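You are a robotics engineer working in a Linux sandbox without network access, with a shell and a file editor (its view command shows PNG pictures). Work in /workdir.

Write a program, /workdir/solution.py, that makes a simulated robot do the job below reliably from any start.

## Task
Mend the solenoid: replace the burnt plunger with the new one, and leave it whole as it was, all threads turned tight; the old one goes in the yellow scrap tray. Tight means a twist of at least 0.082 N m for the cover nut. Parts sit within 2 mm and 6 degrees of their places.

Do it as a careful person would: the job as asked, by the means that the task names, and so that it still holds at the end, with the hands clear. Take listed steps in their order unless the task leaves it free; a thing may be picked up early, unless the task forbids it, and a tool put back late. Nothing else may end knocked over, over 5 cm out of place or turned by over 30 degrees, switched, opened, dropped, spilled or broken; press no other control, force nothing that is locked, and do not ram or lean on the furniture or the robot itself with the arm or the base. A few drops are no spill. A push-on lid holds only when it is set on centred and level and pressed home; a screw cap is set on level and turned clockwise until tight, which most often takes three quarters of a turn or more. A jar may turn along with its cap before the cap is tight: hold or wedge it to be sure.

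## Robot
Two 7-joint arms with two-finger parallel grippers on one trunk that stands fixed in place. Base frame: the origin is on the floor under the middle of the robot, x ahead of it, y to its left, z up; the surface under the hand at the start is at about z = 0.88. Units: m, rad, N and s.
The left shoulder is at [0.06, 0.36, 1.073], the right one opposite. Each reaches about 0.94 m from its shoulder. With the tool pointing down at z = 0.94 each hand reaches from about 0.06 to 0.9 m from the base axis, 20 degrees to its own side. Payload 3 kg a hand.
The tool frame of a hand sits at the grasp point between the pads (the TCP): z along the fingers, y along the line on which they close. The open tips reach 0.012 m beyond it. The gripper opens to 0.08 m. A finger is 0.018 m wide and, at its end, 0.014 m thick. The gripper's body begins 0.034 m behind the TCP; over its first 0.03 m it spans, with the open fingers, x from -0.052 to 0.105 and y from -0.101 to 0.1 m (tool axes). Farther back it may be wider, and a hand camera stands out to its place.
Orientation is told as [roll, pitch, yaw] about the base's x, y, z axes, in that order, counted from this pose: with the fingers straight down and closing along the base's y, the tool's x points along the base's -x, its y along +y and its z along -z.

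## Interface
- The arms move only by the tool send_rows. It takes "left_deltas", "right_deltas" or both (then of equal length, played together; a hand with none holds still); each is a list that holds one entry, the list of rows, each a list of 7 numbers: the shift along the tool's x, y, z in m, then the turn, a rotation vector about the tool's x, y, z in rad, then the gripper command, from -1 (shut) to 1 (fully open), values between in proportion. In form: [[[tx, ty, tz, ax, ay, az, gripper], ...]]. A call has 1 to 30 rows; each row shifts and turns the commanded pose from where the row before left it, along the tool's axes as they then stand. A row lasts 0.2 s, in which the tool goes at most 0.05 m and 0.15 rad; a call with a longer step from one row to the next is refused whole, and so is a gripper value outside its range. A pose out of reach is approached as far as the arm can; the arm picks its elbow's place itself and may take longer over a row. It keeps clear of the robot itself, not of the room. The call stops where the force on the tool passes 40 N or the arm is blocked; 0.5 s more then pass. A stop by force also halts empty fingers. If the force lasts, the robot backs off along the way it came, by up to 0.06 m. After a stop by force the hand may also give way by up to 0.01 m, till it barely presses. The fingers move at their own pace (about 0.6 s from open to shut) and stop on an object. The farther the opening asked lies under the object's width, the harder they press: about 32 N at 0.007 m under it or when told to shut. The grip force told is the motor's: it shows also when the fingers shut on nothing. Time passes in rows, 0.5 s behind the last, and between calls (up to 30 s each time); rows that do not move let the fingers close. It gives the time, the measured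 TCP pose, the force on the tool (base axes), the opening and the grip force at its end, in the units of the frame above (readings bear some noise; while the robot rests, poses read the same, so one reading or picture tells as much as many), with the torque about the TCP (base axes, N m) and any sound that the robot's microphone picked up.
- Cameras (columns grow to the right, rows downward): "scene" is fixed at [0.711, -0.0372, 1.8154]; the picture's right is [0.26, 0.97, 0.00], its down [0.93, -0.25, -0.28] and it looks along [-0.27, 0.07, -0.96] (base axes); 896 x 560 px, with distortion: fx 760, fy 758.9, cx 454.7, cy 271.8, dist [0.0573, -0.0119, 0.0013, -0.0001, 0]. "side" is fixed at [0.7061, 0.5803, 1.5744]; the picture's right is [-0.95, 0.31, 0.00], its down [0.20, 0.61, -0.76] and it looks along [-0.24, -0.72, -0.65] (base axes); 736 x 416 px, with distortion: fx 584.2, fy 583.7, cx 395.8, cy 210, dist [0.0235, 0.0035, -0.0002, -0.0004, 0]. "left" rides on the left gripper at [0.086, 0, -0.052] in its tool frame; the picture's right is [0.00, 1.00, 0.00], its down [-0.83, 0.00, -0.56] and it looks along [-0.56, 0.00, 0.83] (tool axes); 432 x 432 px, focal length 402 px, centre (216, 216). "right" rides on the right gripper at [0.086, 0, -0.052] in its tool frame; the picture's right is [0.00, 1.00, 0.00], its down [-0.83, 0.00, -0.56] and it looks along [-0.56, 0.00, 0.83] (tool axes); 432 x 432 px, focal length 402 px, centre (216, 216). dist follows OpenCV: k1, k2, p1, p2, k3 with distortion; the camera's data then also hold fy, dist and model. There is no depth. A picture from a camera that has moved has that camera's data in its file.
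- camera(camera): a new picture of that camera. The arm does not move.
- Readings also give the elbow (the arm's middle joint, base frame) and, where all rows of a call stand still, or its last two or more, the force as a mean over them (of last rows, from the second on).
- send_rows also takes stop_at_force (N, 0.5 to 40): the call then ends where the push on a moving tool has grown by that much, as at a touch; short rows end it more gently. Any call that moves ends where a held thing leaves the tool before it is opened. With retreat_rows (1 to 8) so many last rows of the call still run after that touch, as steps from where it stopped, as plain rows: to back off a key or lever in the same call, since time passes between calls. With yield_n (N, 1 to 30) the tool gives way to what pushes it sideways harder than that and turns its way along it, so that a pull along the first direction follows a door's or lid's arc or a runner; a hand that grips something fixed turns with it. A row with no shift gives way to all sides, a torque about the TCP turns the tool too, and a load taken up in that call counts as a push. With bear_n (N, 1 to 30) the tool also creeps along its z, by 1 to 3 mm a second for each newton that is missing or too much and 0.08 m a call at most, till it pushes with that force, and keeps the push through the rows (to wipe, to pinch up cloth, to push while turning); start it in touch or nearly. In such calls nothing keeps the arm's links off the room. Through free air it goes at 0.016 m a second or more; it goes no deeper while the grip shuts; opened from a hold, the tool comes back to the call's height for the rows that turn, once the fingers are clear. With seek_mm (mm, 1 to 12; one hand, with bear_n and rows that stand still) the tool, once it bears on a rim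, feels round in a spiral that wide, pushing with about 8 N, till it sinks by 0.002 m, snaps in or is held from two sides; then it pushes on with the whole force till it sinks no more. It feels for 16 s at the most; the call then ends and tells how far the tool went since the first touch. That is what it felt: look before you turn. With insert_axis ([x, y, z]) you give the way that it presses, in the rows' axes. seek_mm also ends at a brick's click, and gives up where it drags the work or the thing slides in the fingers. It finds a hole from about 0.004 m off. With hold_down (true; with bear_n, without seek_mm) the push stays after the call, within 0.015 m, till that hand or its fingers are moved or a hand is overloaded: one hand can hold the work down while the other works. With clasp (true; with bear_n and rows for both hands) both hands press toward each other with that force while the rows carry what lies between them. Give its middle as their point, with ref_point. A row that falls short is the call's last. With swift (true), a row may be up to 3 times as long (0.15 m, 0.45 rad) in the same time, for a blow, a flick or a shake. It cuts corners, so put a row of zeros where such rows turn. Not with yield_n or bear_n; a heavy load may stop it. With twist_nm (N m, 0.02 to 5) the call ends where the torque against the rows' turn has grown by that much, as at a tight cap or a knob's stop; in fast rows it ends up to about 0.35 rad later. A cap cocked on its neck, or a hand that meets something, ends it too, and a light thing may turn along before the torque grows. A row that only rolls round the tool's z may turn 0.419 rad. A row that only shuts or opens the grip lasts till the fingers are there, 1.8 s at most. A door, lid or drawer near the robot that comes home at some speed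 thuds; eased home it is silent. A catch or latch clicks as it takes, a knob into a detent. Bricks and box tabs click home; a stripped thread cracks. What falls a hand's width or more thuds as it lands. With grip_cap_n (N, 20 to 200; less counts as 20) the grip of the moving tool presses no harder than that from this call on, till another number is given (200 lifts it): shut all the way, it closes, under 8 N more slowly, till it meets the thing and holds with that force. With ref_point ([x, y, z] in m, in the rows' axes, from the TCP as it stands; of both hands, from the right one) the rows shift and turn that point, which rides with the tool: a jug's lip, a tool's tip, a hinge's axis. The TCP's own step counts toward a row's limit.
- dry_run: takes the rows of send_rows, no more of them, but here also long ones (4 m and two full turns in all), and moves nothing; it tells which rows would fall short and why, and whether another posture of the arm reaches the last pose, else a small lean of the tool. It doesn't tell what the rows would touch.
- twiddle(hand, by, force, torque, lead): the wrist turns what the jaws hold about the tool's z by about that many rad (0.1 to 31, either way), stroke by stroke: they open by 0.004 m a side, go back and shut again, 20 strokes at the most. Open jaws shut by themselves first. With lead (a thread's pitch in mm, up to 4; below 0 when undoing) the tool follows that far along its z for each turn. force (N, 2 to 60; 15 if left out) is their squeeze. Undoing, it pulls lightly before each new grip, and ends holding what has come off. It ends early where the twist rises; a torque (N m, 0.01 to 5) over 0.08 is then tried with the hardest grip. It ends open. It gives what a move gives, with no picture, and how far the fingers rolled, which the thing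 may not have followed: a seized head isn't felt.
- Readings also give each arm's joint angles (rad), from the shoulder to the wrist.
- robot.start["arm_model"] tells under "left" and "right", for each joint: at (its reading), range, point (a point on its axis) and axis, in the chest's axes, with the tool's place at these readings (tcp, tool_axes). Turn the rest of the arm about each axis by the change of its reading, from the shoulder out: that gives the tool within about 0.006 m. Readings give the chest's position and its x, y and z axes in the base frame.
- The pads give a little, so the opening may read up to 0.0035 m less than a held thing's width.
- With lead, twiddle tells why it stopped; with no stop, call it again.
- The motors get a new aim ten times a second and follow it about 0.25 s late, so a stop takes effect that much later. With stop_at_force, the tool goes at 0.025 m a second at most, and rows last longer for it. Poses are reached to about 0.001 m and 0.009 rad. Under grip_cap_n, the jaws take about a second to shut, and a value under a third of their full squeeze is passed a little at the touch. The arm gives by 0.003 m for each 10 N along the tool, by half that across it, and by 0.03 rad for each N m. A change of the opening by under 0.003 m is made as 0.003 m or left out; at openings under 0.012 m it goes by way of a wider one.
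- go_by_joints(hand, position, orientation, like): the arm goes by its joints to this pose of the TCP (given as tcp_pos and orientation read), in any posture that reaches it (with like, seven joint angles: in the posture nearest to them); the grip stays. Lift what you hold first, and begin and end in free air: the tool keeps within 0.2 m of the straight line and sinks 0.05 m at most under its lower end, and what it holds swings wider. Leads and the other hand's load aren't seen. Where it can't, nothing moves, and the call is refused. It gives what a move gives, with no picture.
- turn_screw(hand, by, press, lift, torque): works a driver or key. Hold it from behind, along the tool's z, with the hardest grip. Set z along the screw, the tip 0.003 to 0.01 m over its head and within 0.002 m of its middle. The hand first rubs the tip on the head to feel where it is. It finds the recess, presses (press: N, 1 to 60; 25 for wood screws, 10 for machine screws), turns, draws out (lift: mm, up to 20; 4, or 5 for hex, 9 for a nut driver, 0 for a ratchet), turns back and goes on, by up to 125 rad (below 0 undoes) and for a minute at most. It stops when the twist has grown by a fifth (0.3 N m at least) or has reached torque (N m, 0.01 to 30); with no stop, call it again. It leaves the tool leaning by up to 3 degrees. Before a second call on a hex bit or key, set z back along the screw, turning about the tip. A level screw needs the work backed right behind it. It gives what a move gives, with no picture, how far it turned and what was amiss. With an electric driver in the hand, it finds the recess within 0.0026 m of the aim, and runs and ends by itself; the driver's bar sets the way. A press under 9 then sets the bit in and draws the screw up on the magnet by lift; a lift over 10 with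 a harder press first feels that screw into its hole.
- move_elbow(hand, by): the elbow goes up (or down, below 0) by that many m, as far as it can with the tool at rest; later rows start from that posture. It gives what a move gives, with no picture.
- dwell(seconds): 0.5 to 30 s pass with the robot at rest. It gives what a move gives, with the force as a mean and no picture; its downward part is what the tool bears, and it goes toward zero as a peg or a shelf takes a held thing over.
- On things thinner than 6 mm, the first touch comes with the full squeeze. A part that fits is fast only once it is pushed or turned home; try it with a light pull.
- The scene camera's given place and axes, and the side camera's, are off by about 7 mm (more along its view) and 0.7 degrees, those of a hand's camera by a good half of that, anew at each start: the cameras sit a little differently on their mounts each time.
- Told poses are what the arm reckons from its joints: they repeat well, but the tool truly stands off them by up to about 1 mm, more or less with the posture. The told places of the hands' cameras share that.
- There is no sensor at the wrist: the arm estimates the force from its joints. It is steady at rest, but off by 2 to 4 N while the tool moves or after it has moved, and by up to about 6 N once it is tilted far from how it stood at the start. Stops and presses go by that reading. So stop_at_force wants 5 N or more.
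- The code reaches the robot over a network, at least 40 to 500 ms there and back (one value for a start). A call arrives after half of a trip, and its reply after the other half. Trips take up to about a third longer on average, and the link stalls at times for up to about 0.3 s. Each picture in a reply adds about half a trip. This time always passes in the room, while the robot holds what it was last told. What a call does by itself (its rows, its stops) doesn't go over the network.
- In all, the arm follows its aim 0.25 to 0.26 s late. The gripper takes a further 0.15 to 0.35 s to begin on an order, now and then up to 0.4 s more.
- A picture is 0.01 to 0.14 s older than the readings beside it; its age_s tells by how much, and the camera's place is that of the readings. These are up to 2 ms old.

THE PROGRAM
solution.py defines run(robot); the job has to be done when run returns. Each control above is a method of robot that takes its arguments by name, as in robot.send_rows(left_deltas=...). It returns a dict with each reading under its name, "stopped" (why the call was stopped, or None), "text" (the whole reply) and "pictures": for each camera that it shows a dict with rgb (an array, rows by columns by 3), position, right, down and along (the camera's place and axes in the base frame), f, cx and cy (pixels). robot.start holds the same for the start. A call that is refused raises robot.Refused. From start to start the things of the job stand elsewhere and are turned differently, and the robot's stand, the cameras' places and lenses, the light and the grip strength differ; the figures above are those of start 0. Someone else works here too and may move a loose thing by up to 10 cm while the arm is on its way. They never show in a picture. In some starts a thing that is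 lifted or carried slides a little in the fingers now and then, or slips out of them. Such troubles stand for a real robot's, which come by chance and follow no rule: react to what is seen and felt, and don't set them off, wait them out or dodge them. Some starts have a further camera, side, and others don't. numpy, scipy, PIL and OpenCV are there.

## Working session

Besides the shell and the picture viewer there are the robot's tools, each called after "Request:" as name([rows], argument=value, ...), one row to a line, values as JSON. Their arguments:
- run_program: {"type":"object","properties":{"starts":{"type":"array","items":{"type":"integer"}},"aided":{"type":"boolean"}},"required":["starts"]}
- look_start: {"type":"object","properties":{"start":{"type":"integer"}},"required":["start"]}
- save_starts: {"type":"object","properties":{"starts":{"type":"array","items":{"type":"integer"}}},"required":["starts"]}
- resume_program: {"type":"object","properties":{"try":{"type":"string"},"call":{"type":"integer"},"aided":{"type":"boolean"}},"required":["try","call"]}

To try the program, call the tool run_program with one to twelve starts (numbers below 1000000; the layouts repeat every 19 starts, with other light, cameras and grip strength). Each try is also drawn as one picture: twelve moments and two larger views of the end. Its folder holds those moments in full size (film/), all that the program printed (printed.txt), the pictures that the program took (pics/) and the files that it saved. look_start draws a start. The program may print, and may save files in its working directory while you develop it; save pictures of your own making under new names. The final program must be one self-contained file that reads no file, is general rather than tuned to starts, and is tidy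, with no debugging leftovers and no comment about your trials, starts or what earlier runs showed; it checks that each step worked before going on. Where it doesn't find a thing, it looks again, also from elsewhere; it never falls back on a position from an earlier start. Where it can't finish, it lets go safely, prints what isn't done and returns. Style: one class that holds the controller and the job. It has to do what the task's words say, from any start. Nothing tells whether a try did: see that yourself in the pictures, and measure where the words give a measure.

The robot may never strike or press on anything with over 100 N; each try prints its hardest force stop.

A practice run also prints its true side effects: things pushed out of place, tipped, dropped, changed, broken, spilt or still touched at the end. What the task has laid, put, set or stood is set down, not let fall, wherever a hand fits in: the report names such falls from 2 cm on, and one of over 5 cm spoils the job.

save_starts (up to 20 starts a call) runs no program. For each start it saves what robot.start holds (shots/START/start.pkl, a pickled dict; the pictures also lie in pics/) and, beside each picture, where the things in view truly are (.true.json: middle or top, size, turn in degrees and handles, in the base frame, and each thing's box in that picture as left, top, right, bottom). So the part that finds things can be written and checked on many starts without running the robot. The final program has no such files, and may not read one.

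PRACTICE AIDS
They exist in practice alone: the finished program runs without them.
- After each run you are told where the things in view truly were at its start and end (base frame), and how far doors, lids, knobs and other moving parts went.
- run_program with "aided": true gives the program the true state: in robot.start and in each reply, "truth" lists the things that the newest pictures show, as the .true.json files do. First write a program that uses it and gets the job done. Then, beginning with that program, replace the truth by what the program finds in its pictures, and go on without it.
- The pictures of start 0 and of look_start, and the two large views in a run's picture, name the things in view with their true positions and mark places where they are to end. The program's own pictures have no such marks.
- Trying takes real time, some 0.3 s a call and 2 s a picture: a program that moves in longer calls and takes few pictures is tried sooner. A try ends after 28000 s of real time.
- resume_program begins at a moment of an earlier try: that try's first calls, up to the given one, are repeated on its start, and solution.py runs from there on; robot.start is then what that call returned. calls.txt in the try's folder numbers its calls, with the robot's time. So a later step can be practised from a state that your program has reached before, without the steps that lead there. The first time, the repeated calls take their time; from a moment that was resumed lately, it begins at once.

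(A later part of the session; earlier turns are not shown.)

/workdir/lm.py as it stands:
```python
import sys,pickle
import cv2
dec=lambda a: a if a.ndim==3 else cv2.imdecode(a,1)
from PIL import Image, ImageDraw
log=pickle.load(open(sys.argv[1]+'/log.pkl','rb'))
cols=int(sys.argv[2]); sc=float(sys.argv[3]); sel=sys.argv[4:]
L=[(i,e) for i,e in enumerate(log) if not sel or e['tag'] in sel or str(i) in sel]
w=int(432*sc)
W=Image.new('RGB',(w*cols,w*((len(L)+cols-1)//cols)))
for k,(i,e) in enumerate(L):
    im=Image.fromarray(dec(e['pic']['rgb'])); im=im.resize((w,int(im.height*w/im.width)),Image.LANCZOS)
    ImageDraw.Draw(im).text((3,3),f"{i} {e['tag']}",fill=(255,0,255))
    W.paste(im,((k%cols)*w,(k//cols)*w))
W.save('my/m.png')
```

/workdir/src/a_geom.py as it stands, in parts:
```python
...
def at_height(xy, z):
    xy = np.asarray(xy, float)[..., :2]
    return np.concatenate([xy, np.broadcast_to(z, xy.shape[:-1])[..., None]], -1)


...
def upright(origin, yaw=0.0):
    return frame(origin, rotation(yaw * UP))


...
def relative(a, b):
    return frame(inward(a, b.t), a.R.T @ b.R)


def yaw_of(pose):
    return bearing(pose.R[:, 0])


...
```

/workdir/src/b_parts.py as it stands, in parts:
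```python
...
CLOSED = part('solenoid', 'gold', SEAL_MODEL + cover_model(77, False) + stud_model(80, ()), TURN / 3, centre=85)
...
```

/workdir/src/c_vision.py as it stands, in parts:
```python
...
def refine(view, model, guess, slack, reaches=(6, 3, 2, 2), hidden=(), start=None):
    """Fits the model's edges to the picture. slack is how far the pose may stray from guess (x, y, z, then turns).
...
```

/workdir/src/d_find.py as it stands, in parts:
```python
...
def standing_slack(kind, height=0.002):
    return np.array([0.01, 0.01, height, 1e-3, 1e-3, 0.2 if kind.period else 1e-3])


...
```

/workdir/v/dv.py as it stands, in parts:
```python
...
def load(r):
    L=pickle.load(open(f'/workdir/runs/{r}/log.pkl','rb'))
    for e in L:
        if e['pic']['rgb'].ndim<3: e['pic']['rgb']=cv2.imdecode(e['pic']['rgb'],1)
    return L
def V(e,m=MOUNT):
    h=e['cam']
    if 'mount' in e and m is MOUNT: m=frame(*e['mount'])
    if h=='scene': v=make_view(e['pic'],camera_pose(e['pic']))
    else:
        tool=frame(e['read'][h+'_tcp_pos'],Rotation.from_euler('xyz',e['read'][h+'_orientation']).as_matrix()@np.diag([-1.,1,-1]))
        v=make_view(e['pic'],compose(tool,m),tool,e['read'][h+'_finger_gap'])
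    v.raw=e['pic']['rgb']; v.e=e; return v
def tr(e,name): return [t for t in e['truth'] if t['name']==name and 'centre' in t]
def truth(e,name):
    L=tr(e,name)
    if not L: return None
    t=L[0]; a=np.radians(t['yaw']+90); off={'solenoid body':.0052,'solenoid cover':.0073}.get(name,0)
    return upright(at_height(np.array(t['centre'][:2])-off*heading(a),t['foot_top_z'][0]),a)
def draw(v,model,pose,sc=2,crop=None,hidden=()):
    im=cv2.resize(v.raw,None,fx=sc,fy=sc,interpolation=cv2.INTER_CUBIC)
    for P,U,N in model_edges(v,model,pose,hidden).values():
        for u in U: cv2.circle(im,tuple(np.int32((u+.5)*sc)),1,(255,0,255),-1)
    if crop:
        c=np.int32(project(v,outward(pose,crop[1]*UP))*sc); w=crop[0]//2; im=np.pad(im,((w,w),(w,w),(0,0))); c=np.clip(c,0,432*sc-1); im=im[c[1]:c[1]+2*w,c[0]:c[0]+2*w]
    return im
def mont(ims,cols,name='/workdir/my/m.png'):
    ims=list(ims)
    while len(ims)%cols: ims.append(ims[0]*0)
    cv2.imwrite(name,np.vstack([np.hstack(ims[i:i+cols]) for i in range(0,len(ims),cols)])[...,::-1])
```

```bash
cd /workdir; cat > v/w1.py <<'E'
exec(open('/workdir/v/dv.py').read())
L=load('016_start1'); ims=[]
for i in (105,106):
    v=V(L[i]); p=truth(L[i],'solenoid body') or truth(L[i],'solenoid cover'); print([t['name'] for t in L[i]['truth']])
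    p=upright(at_height(p.t,.88),yaw_of(p))
    f=refine(v,CLOSED.model,p,standing_slack(CLOSED),(10,6,3,2)); print(f.quality,(f.t-p.t)*1e3,np.degrees(yaw_of(relative(p,f))))
    ims.append(draw(v,CLOSED.model,f))
mont(ims,2)
for t in L[106]['truth']: print(t)
E
python v/w1.py | cut -c1-330
```

```text
['solenoid body', 'new plunger', 'cover seal', 'solenoid cover', 'cover nut', 'cover nut', 'cover nut', 'yellow scrap tray', 'wooden plunger block', 'upper right drawer', 'rusty rotor', 'yellow scrap tray', 'bright rotor', 'ribbed pulley', 'shaft nut', 'pulley-up alternator']
0.6373626373626373 [ 0.47 -0.14 -0.01] -0.01022865854345858
['solenoid body', 'new plunger', 'cover seal', 'solenoid cover', 'cover nut', 'cover nut', 'cover nut', 'yellow scrap tray', 'wooden plunger block', 'upper right drawer', 'rusty rotor', 'yellow scrap tray', 'bright rotor', 'pulley-up alternator', 'ribbed pulley', 'shaft nut']
0.5298013245033113 [-0.3  -0.4  -0.48] 0.28077010742982556
{'name': 'solenoid body', 'centre': [0.583, 0.067, 0.927], 'size': [0.104, 0.082, 0.094], 'yaw': -112.0, 'tilt': 0, 'foot_top_z': [0.88, 0.974]}
{'name': 'new plunger', 'centre': [0.578, 0.069, 0.931], 'size': [0.038, 0.038, 0.062], 'yaw': -97.0, 'tilt': 0, 'foot_top_z': [0.9, 0.962]}
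{'name': 'cover seal', 'centre': [0.584, 0.066, 0.954], 'size': [0.083, 0.08, 0.005], 'yaw': -112.0, 'tilt': 0, 'foot_top_z': [0.952, 0.957]}
{'name': 'solenoid cover', 'centre': [0.585, 0.066, 0.966], 'size': [0.082, 0.078, 0.018], 'yaw': -112.0, 'tilt': 0, 'foot_top_z': [0.957, 0.975]}
{'name': 'cover nut', 'centre': [0.614, 0.054, 0.97], 'size': [0.012, 0.014, 0.011], 'yaw': -82.0, 'tilt': 0, 'foot_top_z': [0.965, 0.976]}
{'name': 'cover nut', 'centre': [0.572, 0.107, 0.965], 'size': [0.012, 0.014, 0.011], 'yaw': 20.0, 'tilt': 0, 'foot_top_z': [0.96, 0.971]}
{'name': 'cover nut', 'centre': [0.548, 0.045, 0.965], 'size': [0.012, 0.014, 0.011], 'yaw': -162.0, 'tilt': 0, 'foot_top_z': [0.96, 0.971]}
{'name': 'yellow scrap tray', 'top': [0.655, -0.192, 0.884], 'size': [0.104, 0.08], 'yaw': -117.0}
{'name': 'wooden plunger block', 'centre': [0.637, -0.059, 0.891], 'size': [0.059, 0.059, 0.022], 'yaw': -107.0, 'tilt': 0, 'foot_top_z': [0.88, 0.902]}
{'name': 'upper right drawer', 'centre': [0.641, 0.052, 0.736], 'handles': [[0.468, 0.052, 0.755]], 'moves': 'slides', 'axis': [-1.0, 0.0, 0.0], 'now': 0.0, 'shut_open': [0.0, 0.32]}
{'name': 'rusty rotor', 'centre': [0.863, 0.02, 0.929], 'size': [0.098, 0.098, 0.15], 'yaw': -90.0, 'tilt': 90, 'foot_top_z': [0.875, 0.982]}
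{'name': 'yellow scrap tray', 'centre': [0.655, -0.192, 0.894], 'size': [0.115, 0.09, 0.028], 'yaw': -117.0, 'tilt': 0, 'foot_top_z': [0.88, 0.908]}
{'name': 'bright rotor', 'centre': [0.863, 0.14, 0.929], 'size': [0.098, 0.098, 0.15], 'yaw': -90.0, 'tilt': 90, 'foot_top_z': [0.875, 0.982]}
{'name': 'pulley-up alternator', 'centre': [0.865, 0.28, 0.956], 'size': [0.2, 0.135, 0.152], 'yaw': -70.0, 'tilt': 0, 'foot_top_z': [0.88, 1.032]}
{'name': 'ribbed pulley', 'centre': [0.865, 0.28, 1.017], 'size': [0.06, 0.06, 0.024], 'yaw': -70.0, 'tilt': 0, 'foot_top_z': [1.005, 1.029]}
{'name': 'shaft nut', 'centre': [0.865, 0.28, 1.026], 'size': [0.017, 0.017, 0.009], 'yaw': -70.0, 'tilt': 0, 'foot_top_z': [1.021, 1.03]}
```

View /workdir/my/m.png

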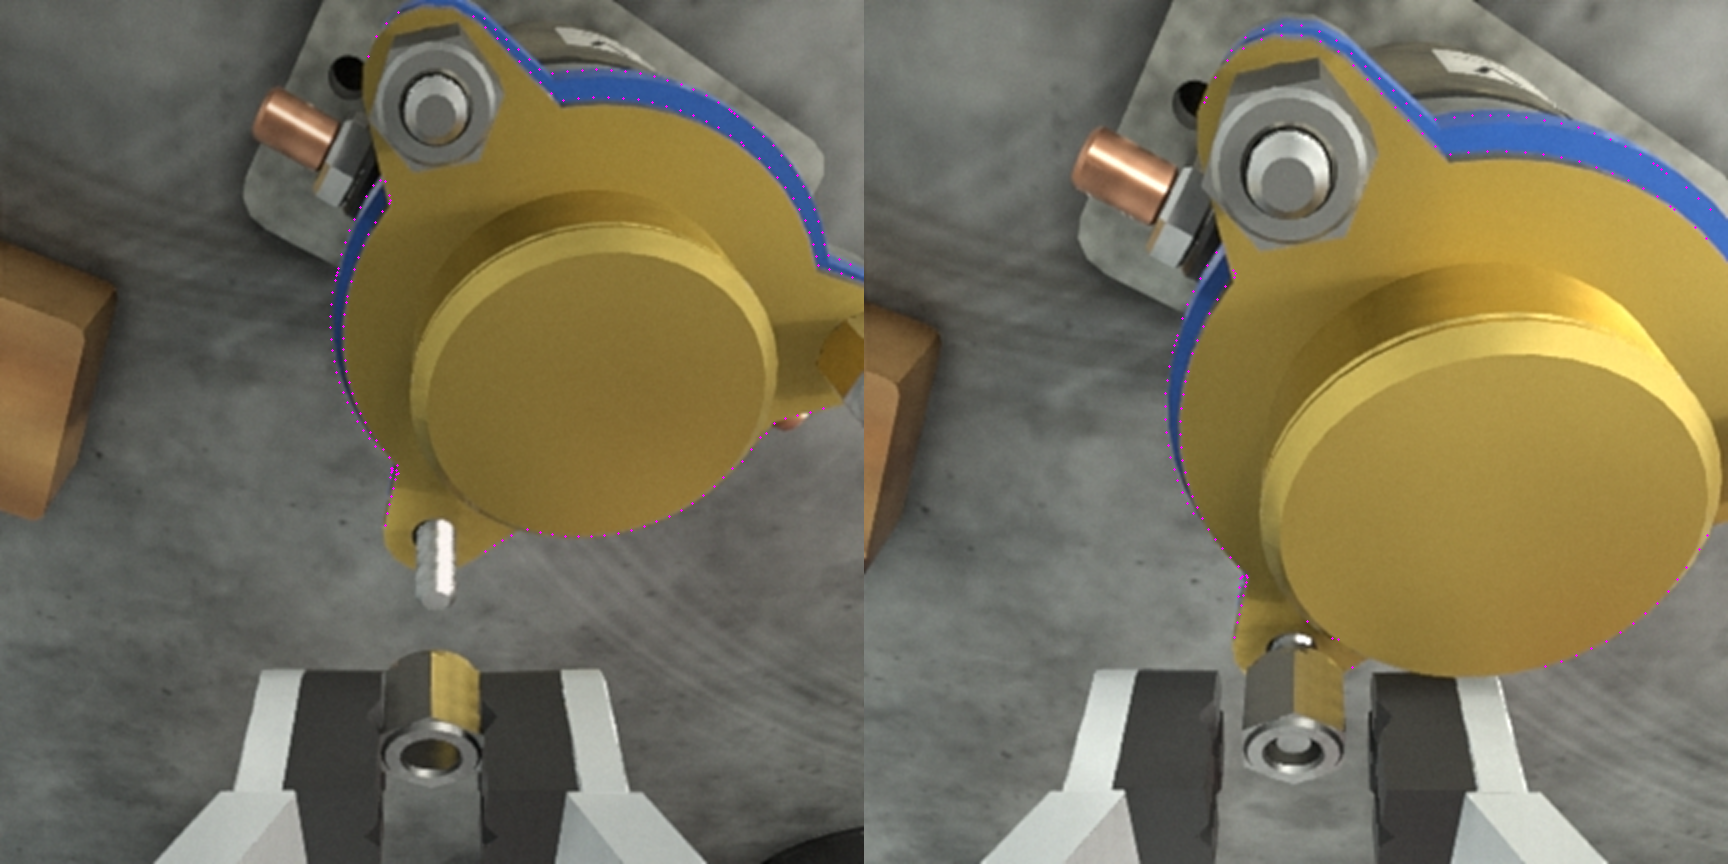

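```bash
cd /workdir; for r in 005_start1 012_start18 012_start6; do echo == $r; grep -n -B4 -A3 "left the tool" runs/$r/printed.txt | cut -c1-200 | head -24; done; python - <<'E'
exec(open('/workdir/v/dv.py').read())
for r in ('012_start18','012_start6','016_start0'):
    L=load(r)
    for t in L[-1]['truth'] or []:
        if any(k in t['name'] for k in ('cover','shield','plunger')): print(r,t['name'],t.get('centre'),t.get('tilt'))
E
```

```text
== 005_start1
25-None t 132.7 [0.5487, 0.0453, 0.9868] [-0.001, 0.0, 1.113] F [0.5, 1.2, -0.9] T [-0.1, -0.1, -0.02] gap 0.0202 0.1 q [0.368, 0.194, 0.211, 2.053, -0.052, 0.899, 1.721]
26-11 ([0.549, 0.045, 0.971], -85.0, 0)
27-None t 142.7 [0.5485, 0.0456, 0.9878] [-0.005, 0.002, 1.119] F [1.2, 0.5, 0.1] T [-0.04, 0.06, 0.05] gap 0.0202 0.0 q [0.326, 0.194, 0.253, 2.053, -0.059, 0.897, 1.731]
28-12 ([0.549, 0.045, 0.971], 94.0, 0)
29:stopped in row 20 (left hand): the held thing left the tool; the commanded pose is now the measured one t 152.0 [0.5485, 0.0452, 0.9892] [-0.004, 0.004, 0.073] F [1.9, -0.5, 0.3] T [0.11, 0.06, 0.0
30-13 ([0.548, 0.041, 0.971], -146.0, 0)
31-None t 162.1 [0.5491, 0.0453, 0.9902] [-0.003, 0.007, 0.075] F [1.0, 0.9, 0.5] T [-0.11, 0.09, 0.11] gap 0.02 0.0 q [0.286, 0.197, 0.295, 2.042, -0.063, 0.915, 0.688]
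32-14 ([0.549, 0.041, 0.971], -137.0, 0)
== 012_start18
7-free 3 36.4
8-put cover nut 0.0004
9-put solenoid cover -0.0008
10-put arc shield 0.0013
11:STOP 484.5 stopped in row 6 (left hand): the held thing left the tool; the commanded pose is now the 
12-LOST 484.5 burnt plunger [0.7253, 0.2557, 0.9943]
13-[{'name': 'burnt plunger', 'centre': [0.726, 0.255, 0.931], 'size': [0.038, 0.038, 0.062], 'yaw': -97.0, 'tilt': 0, 'foot_top_z': [0.9, 0.962]}]
== 012_start6
23-MOVED 745.7 solenoid body [0.695, 0.226, 0.927] -146.0 -> [0.696, 0.238, 0.927] -163.0 0
24-MOVED 745.7 new plunger [0.692, 0.231, 0.931] 80.0 -> [0.695, 0.243, 0.931] 66.0 0
25-MOVED 745.7 cover seal [0.696, 0.225, 0.954] -146.0 -> [0.697, 0.236, 0.954] -162.0 0
26-MOVED 745.7 solenoid cover [0.696, 0.225, 0.966] -146.0 -> [0.697, 0.236, 0.966] -162.0 0
27:STOP 745.7 stopped in row 10 (left hand): the held thing left the tool; the commanded pose is now the
28-LOST 745.7 None [0.7203, 0.1977, 0.976]
29-Traceback (most recent call last):
30-  File "solution.py", line 233, in run
--
33-  File "solution.py", line 227, in job
34-    b.go(h, [*n, z], yaw - np.pi / 6, astep=0.1); t1 = tz(b, h); gap = b.last[h + '_finger_gap']; b.grip(h, G(0.019)); t2 = tz(b, h)
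35-    ~~~~^^^^^^^^^^^^^^^^^^^^^^^^^^^^^^^^^^^^^^^^
36-  File "solution.py", line 122, in go
37:    if o['stopped'] and 'left the tool' in o['stopped']: raise Lost()
38-                                                         ^^^^^^^^^^^^
39-<run_path>.Lost
40-
012_start18 new plunger [0.627, 0.253, 0.911] 0
012_start18 cover seal [0.733, 0.255, 0.954] 0
012_start18 solenoid cover [0.645, 0.484, 0.889] 0
012_start18 cover nut [0.688, 0.415, 0.885] 0
012_start18 cover nut [0.626, 0.385, 0.885] 0
012_start18 cover nut [0.737, 0.424, 0.885] 0
012_start18 burnt plunger [0.726, 0.255, 0.931] 0
012_start18 wooden plunger block [0.627, 0.097, 0.891] 0
012_start6 new plunger [0.695, 0.243, 0.931] 0
012_start6 cover seal [0.697, 0.236, 0.954] 0
012_start6 solenoid cover [0.697, 0.236, 0.966] 0
012_start6 cover nut [0.706, 0.206, 0.965] 0
012_start6 cover nut [0.684, 0.496, 0.885] 0
012_start6 cover nut [0.634, 0.495, 0.885] 0
012_start6 burnt plunger [0.718, 0.073, 0.915] 0
012_start6 wooden plunger block [0.626, 0.039, 0.891] 0
016_start0 new plunger [0.681, 0.092, 0.931] 0
016_start0 cover seal [0.686, 0.088, 0.954] 0
016_start0 solenoid cover [0.687, 0.087, 0.966] 0
016_start0 cover nut [0.807, 0.283, 0.885] 0
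016_start0 cover nut [0.682, 0.13, 0.965] 0
016_start0 cover nut [0.647, 0.074, 0.993] 3
016_start0 wooden plunger block [0.542, 0.071, 0.891] 0
```

```bash
cd /workdir; python lm.py runs/016_start13 4 1 52 53 55 56 57 60 61 64; cp my/m.png my/m0.png; python lm.py runs/016_start0 1 2 0
```

```text
(no output)
```

View /workdir/my/m0.png

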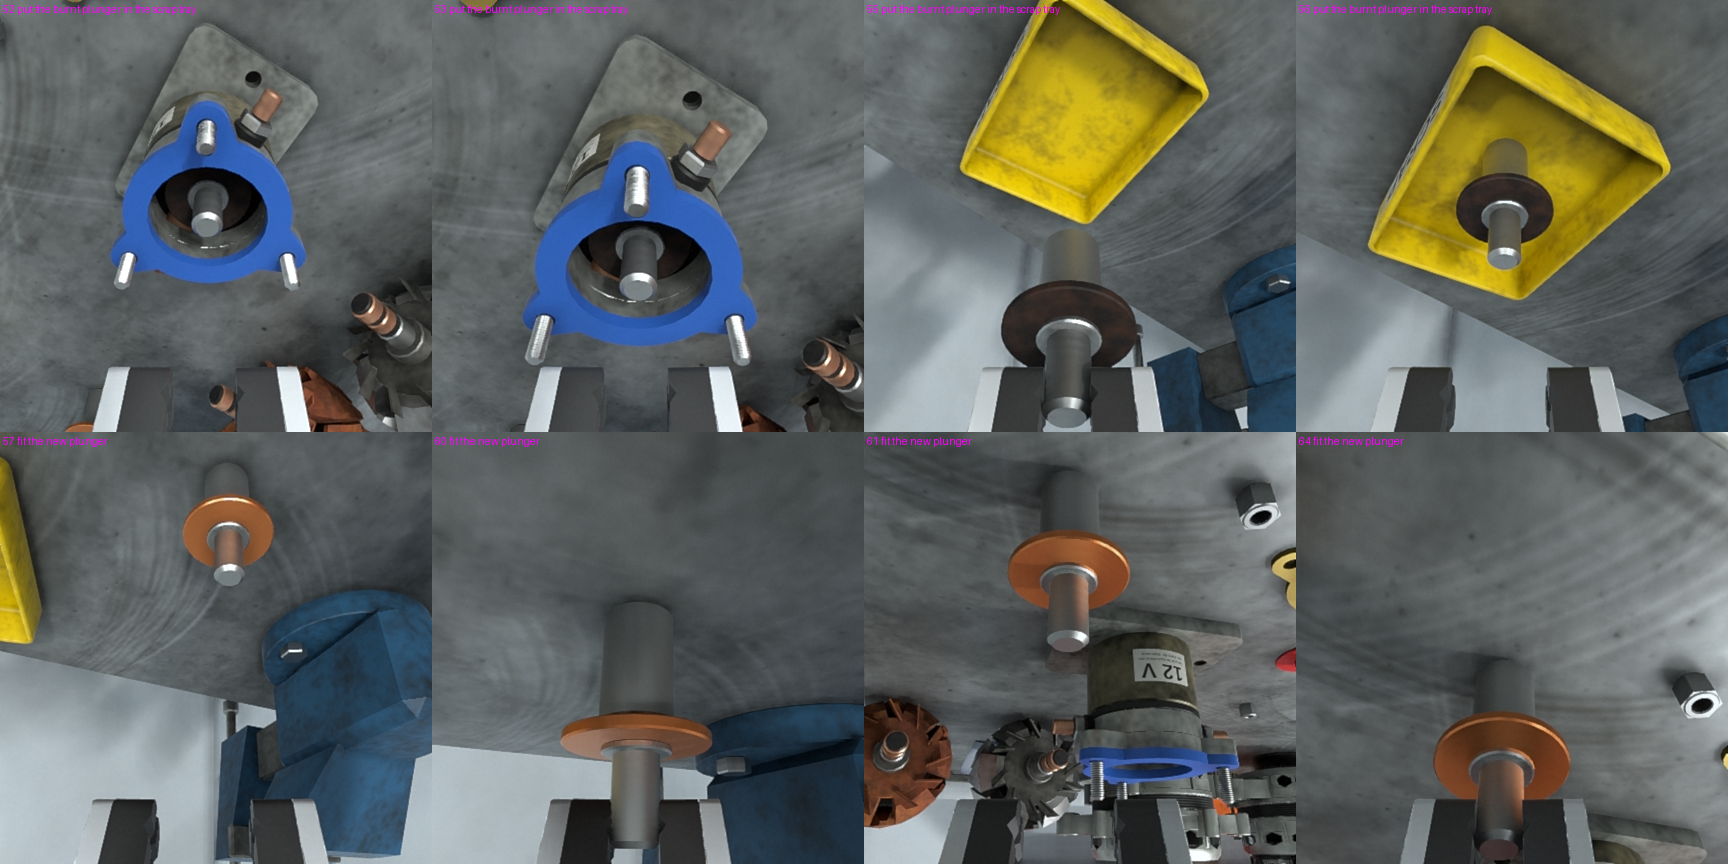

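View /workdir/runs/016_start0/film/11_1075s.png

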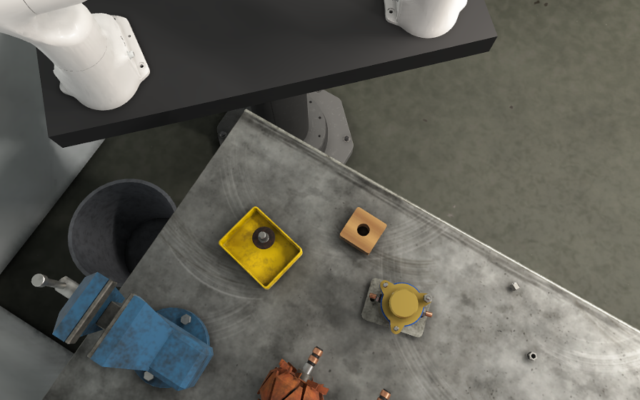

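```bash
cd /workdir
python - <<'E'
exec(open('/workdir/v/dv.py').read())
for r in ('016_start13','016_start1','016_start0'):
    L=load(r); last=None; out=[]
    for e in L:
        t=tr(e,'solenoid body')
        if t and e['tag']!=last: out.append((t[0]['yaw'],int(t[0]['centre'][0]*1e3),int(t[0]['centre'][1]*1e3))); last=e['tag']
    t=[tr(e,'solenoid body') for e in L if tr(e,'solenoid body')][-1][0]; print(r,out,t['yaw'])
L=load('016_start13')
for i,pts in ((55,[(160,320),(180,295),(250,330)]),(56,[(170,215),(200,185),(245,210)]),(53,[(165,255),(245,255)])):
    v=V(L[i]); print(i,[(v.image[y,x].round(),[round(float(c[y,x]),2) for c in v.hsv]) for x,y in pts])
E
```

```text
016_start13 [(-81.0, 680, 140), (-81.0, 680, 140), (-80.0, 683, 139), (-80.0, 682, 142), (-78.0, 681, 140), (-78.0, 681, 140), (-78.0, 681, 140), (-78.0, 681, 140), (-78.0, 681, 140), (-78.0, 681, 140), (-78.0, 681, 140), (-80.0, 685, 141), (-79.0, 683, 139)] -79.0
016_start1 [(-116.0, 585, 65), (-116.0, 585, 65), (-113.0, 585, 68), (-113.0, 584, 68), (-112.0, 587, 66), (-112.0, 587, 66), (-112.0, 587, 66), (-112.0, 587, 66), (-112.0, 587, 66), (-112.0, 587, 66), (-112.0, 587, 66), (-112.0, 584, 69), (-112.0, 582, 67)] -112.0
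016_start0 [(-123.0, 683, 88), (-123.0, 683, 88), (-122.0, 683, 89), (-120.0, 683, 89), (-119.0, 684, 87), (-119.0, 684, 87), (-119.0, 684, 87), (-119.0, 684, 87), (-119.0, 684, 87), (-119.0, 684, 87), (-119.0, 684, 87), (-122.0, 685, 89)] -122.0
55 [(array([48., 39., 36.], dtype=float32), [15.09, 0.26, 0.19]), (array([59., 44., 38.], dtype=float32), [17.01, 0.35, 0.23]), (array([59., 43., 36.], dtype=float32), [16.43, 0.39, 0.23])]
56 [(array([53., 41., 38.], dtype=float32), [12.02, 0.29, 0.21]), (array([55., 41., 36.], dtype=float32), [16.61, 0.34, 0.22]), (array([62., 44., 38.], dtype=float32), [14.85, 0.39, 0.24])]
53 [(array([33., 26., 24.], dtype=float32), [15.95, 0.29, 0.13]), (array([17., 13., 13.], dtype=float32), [356.3, 0.22, 0.07])]
```

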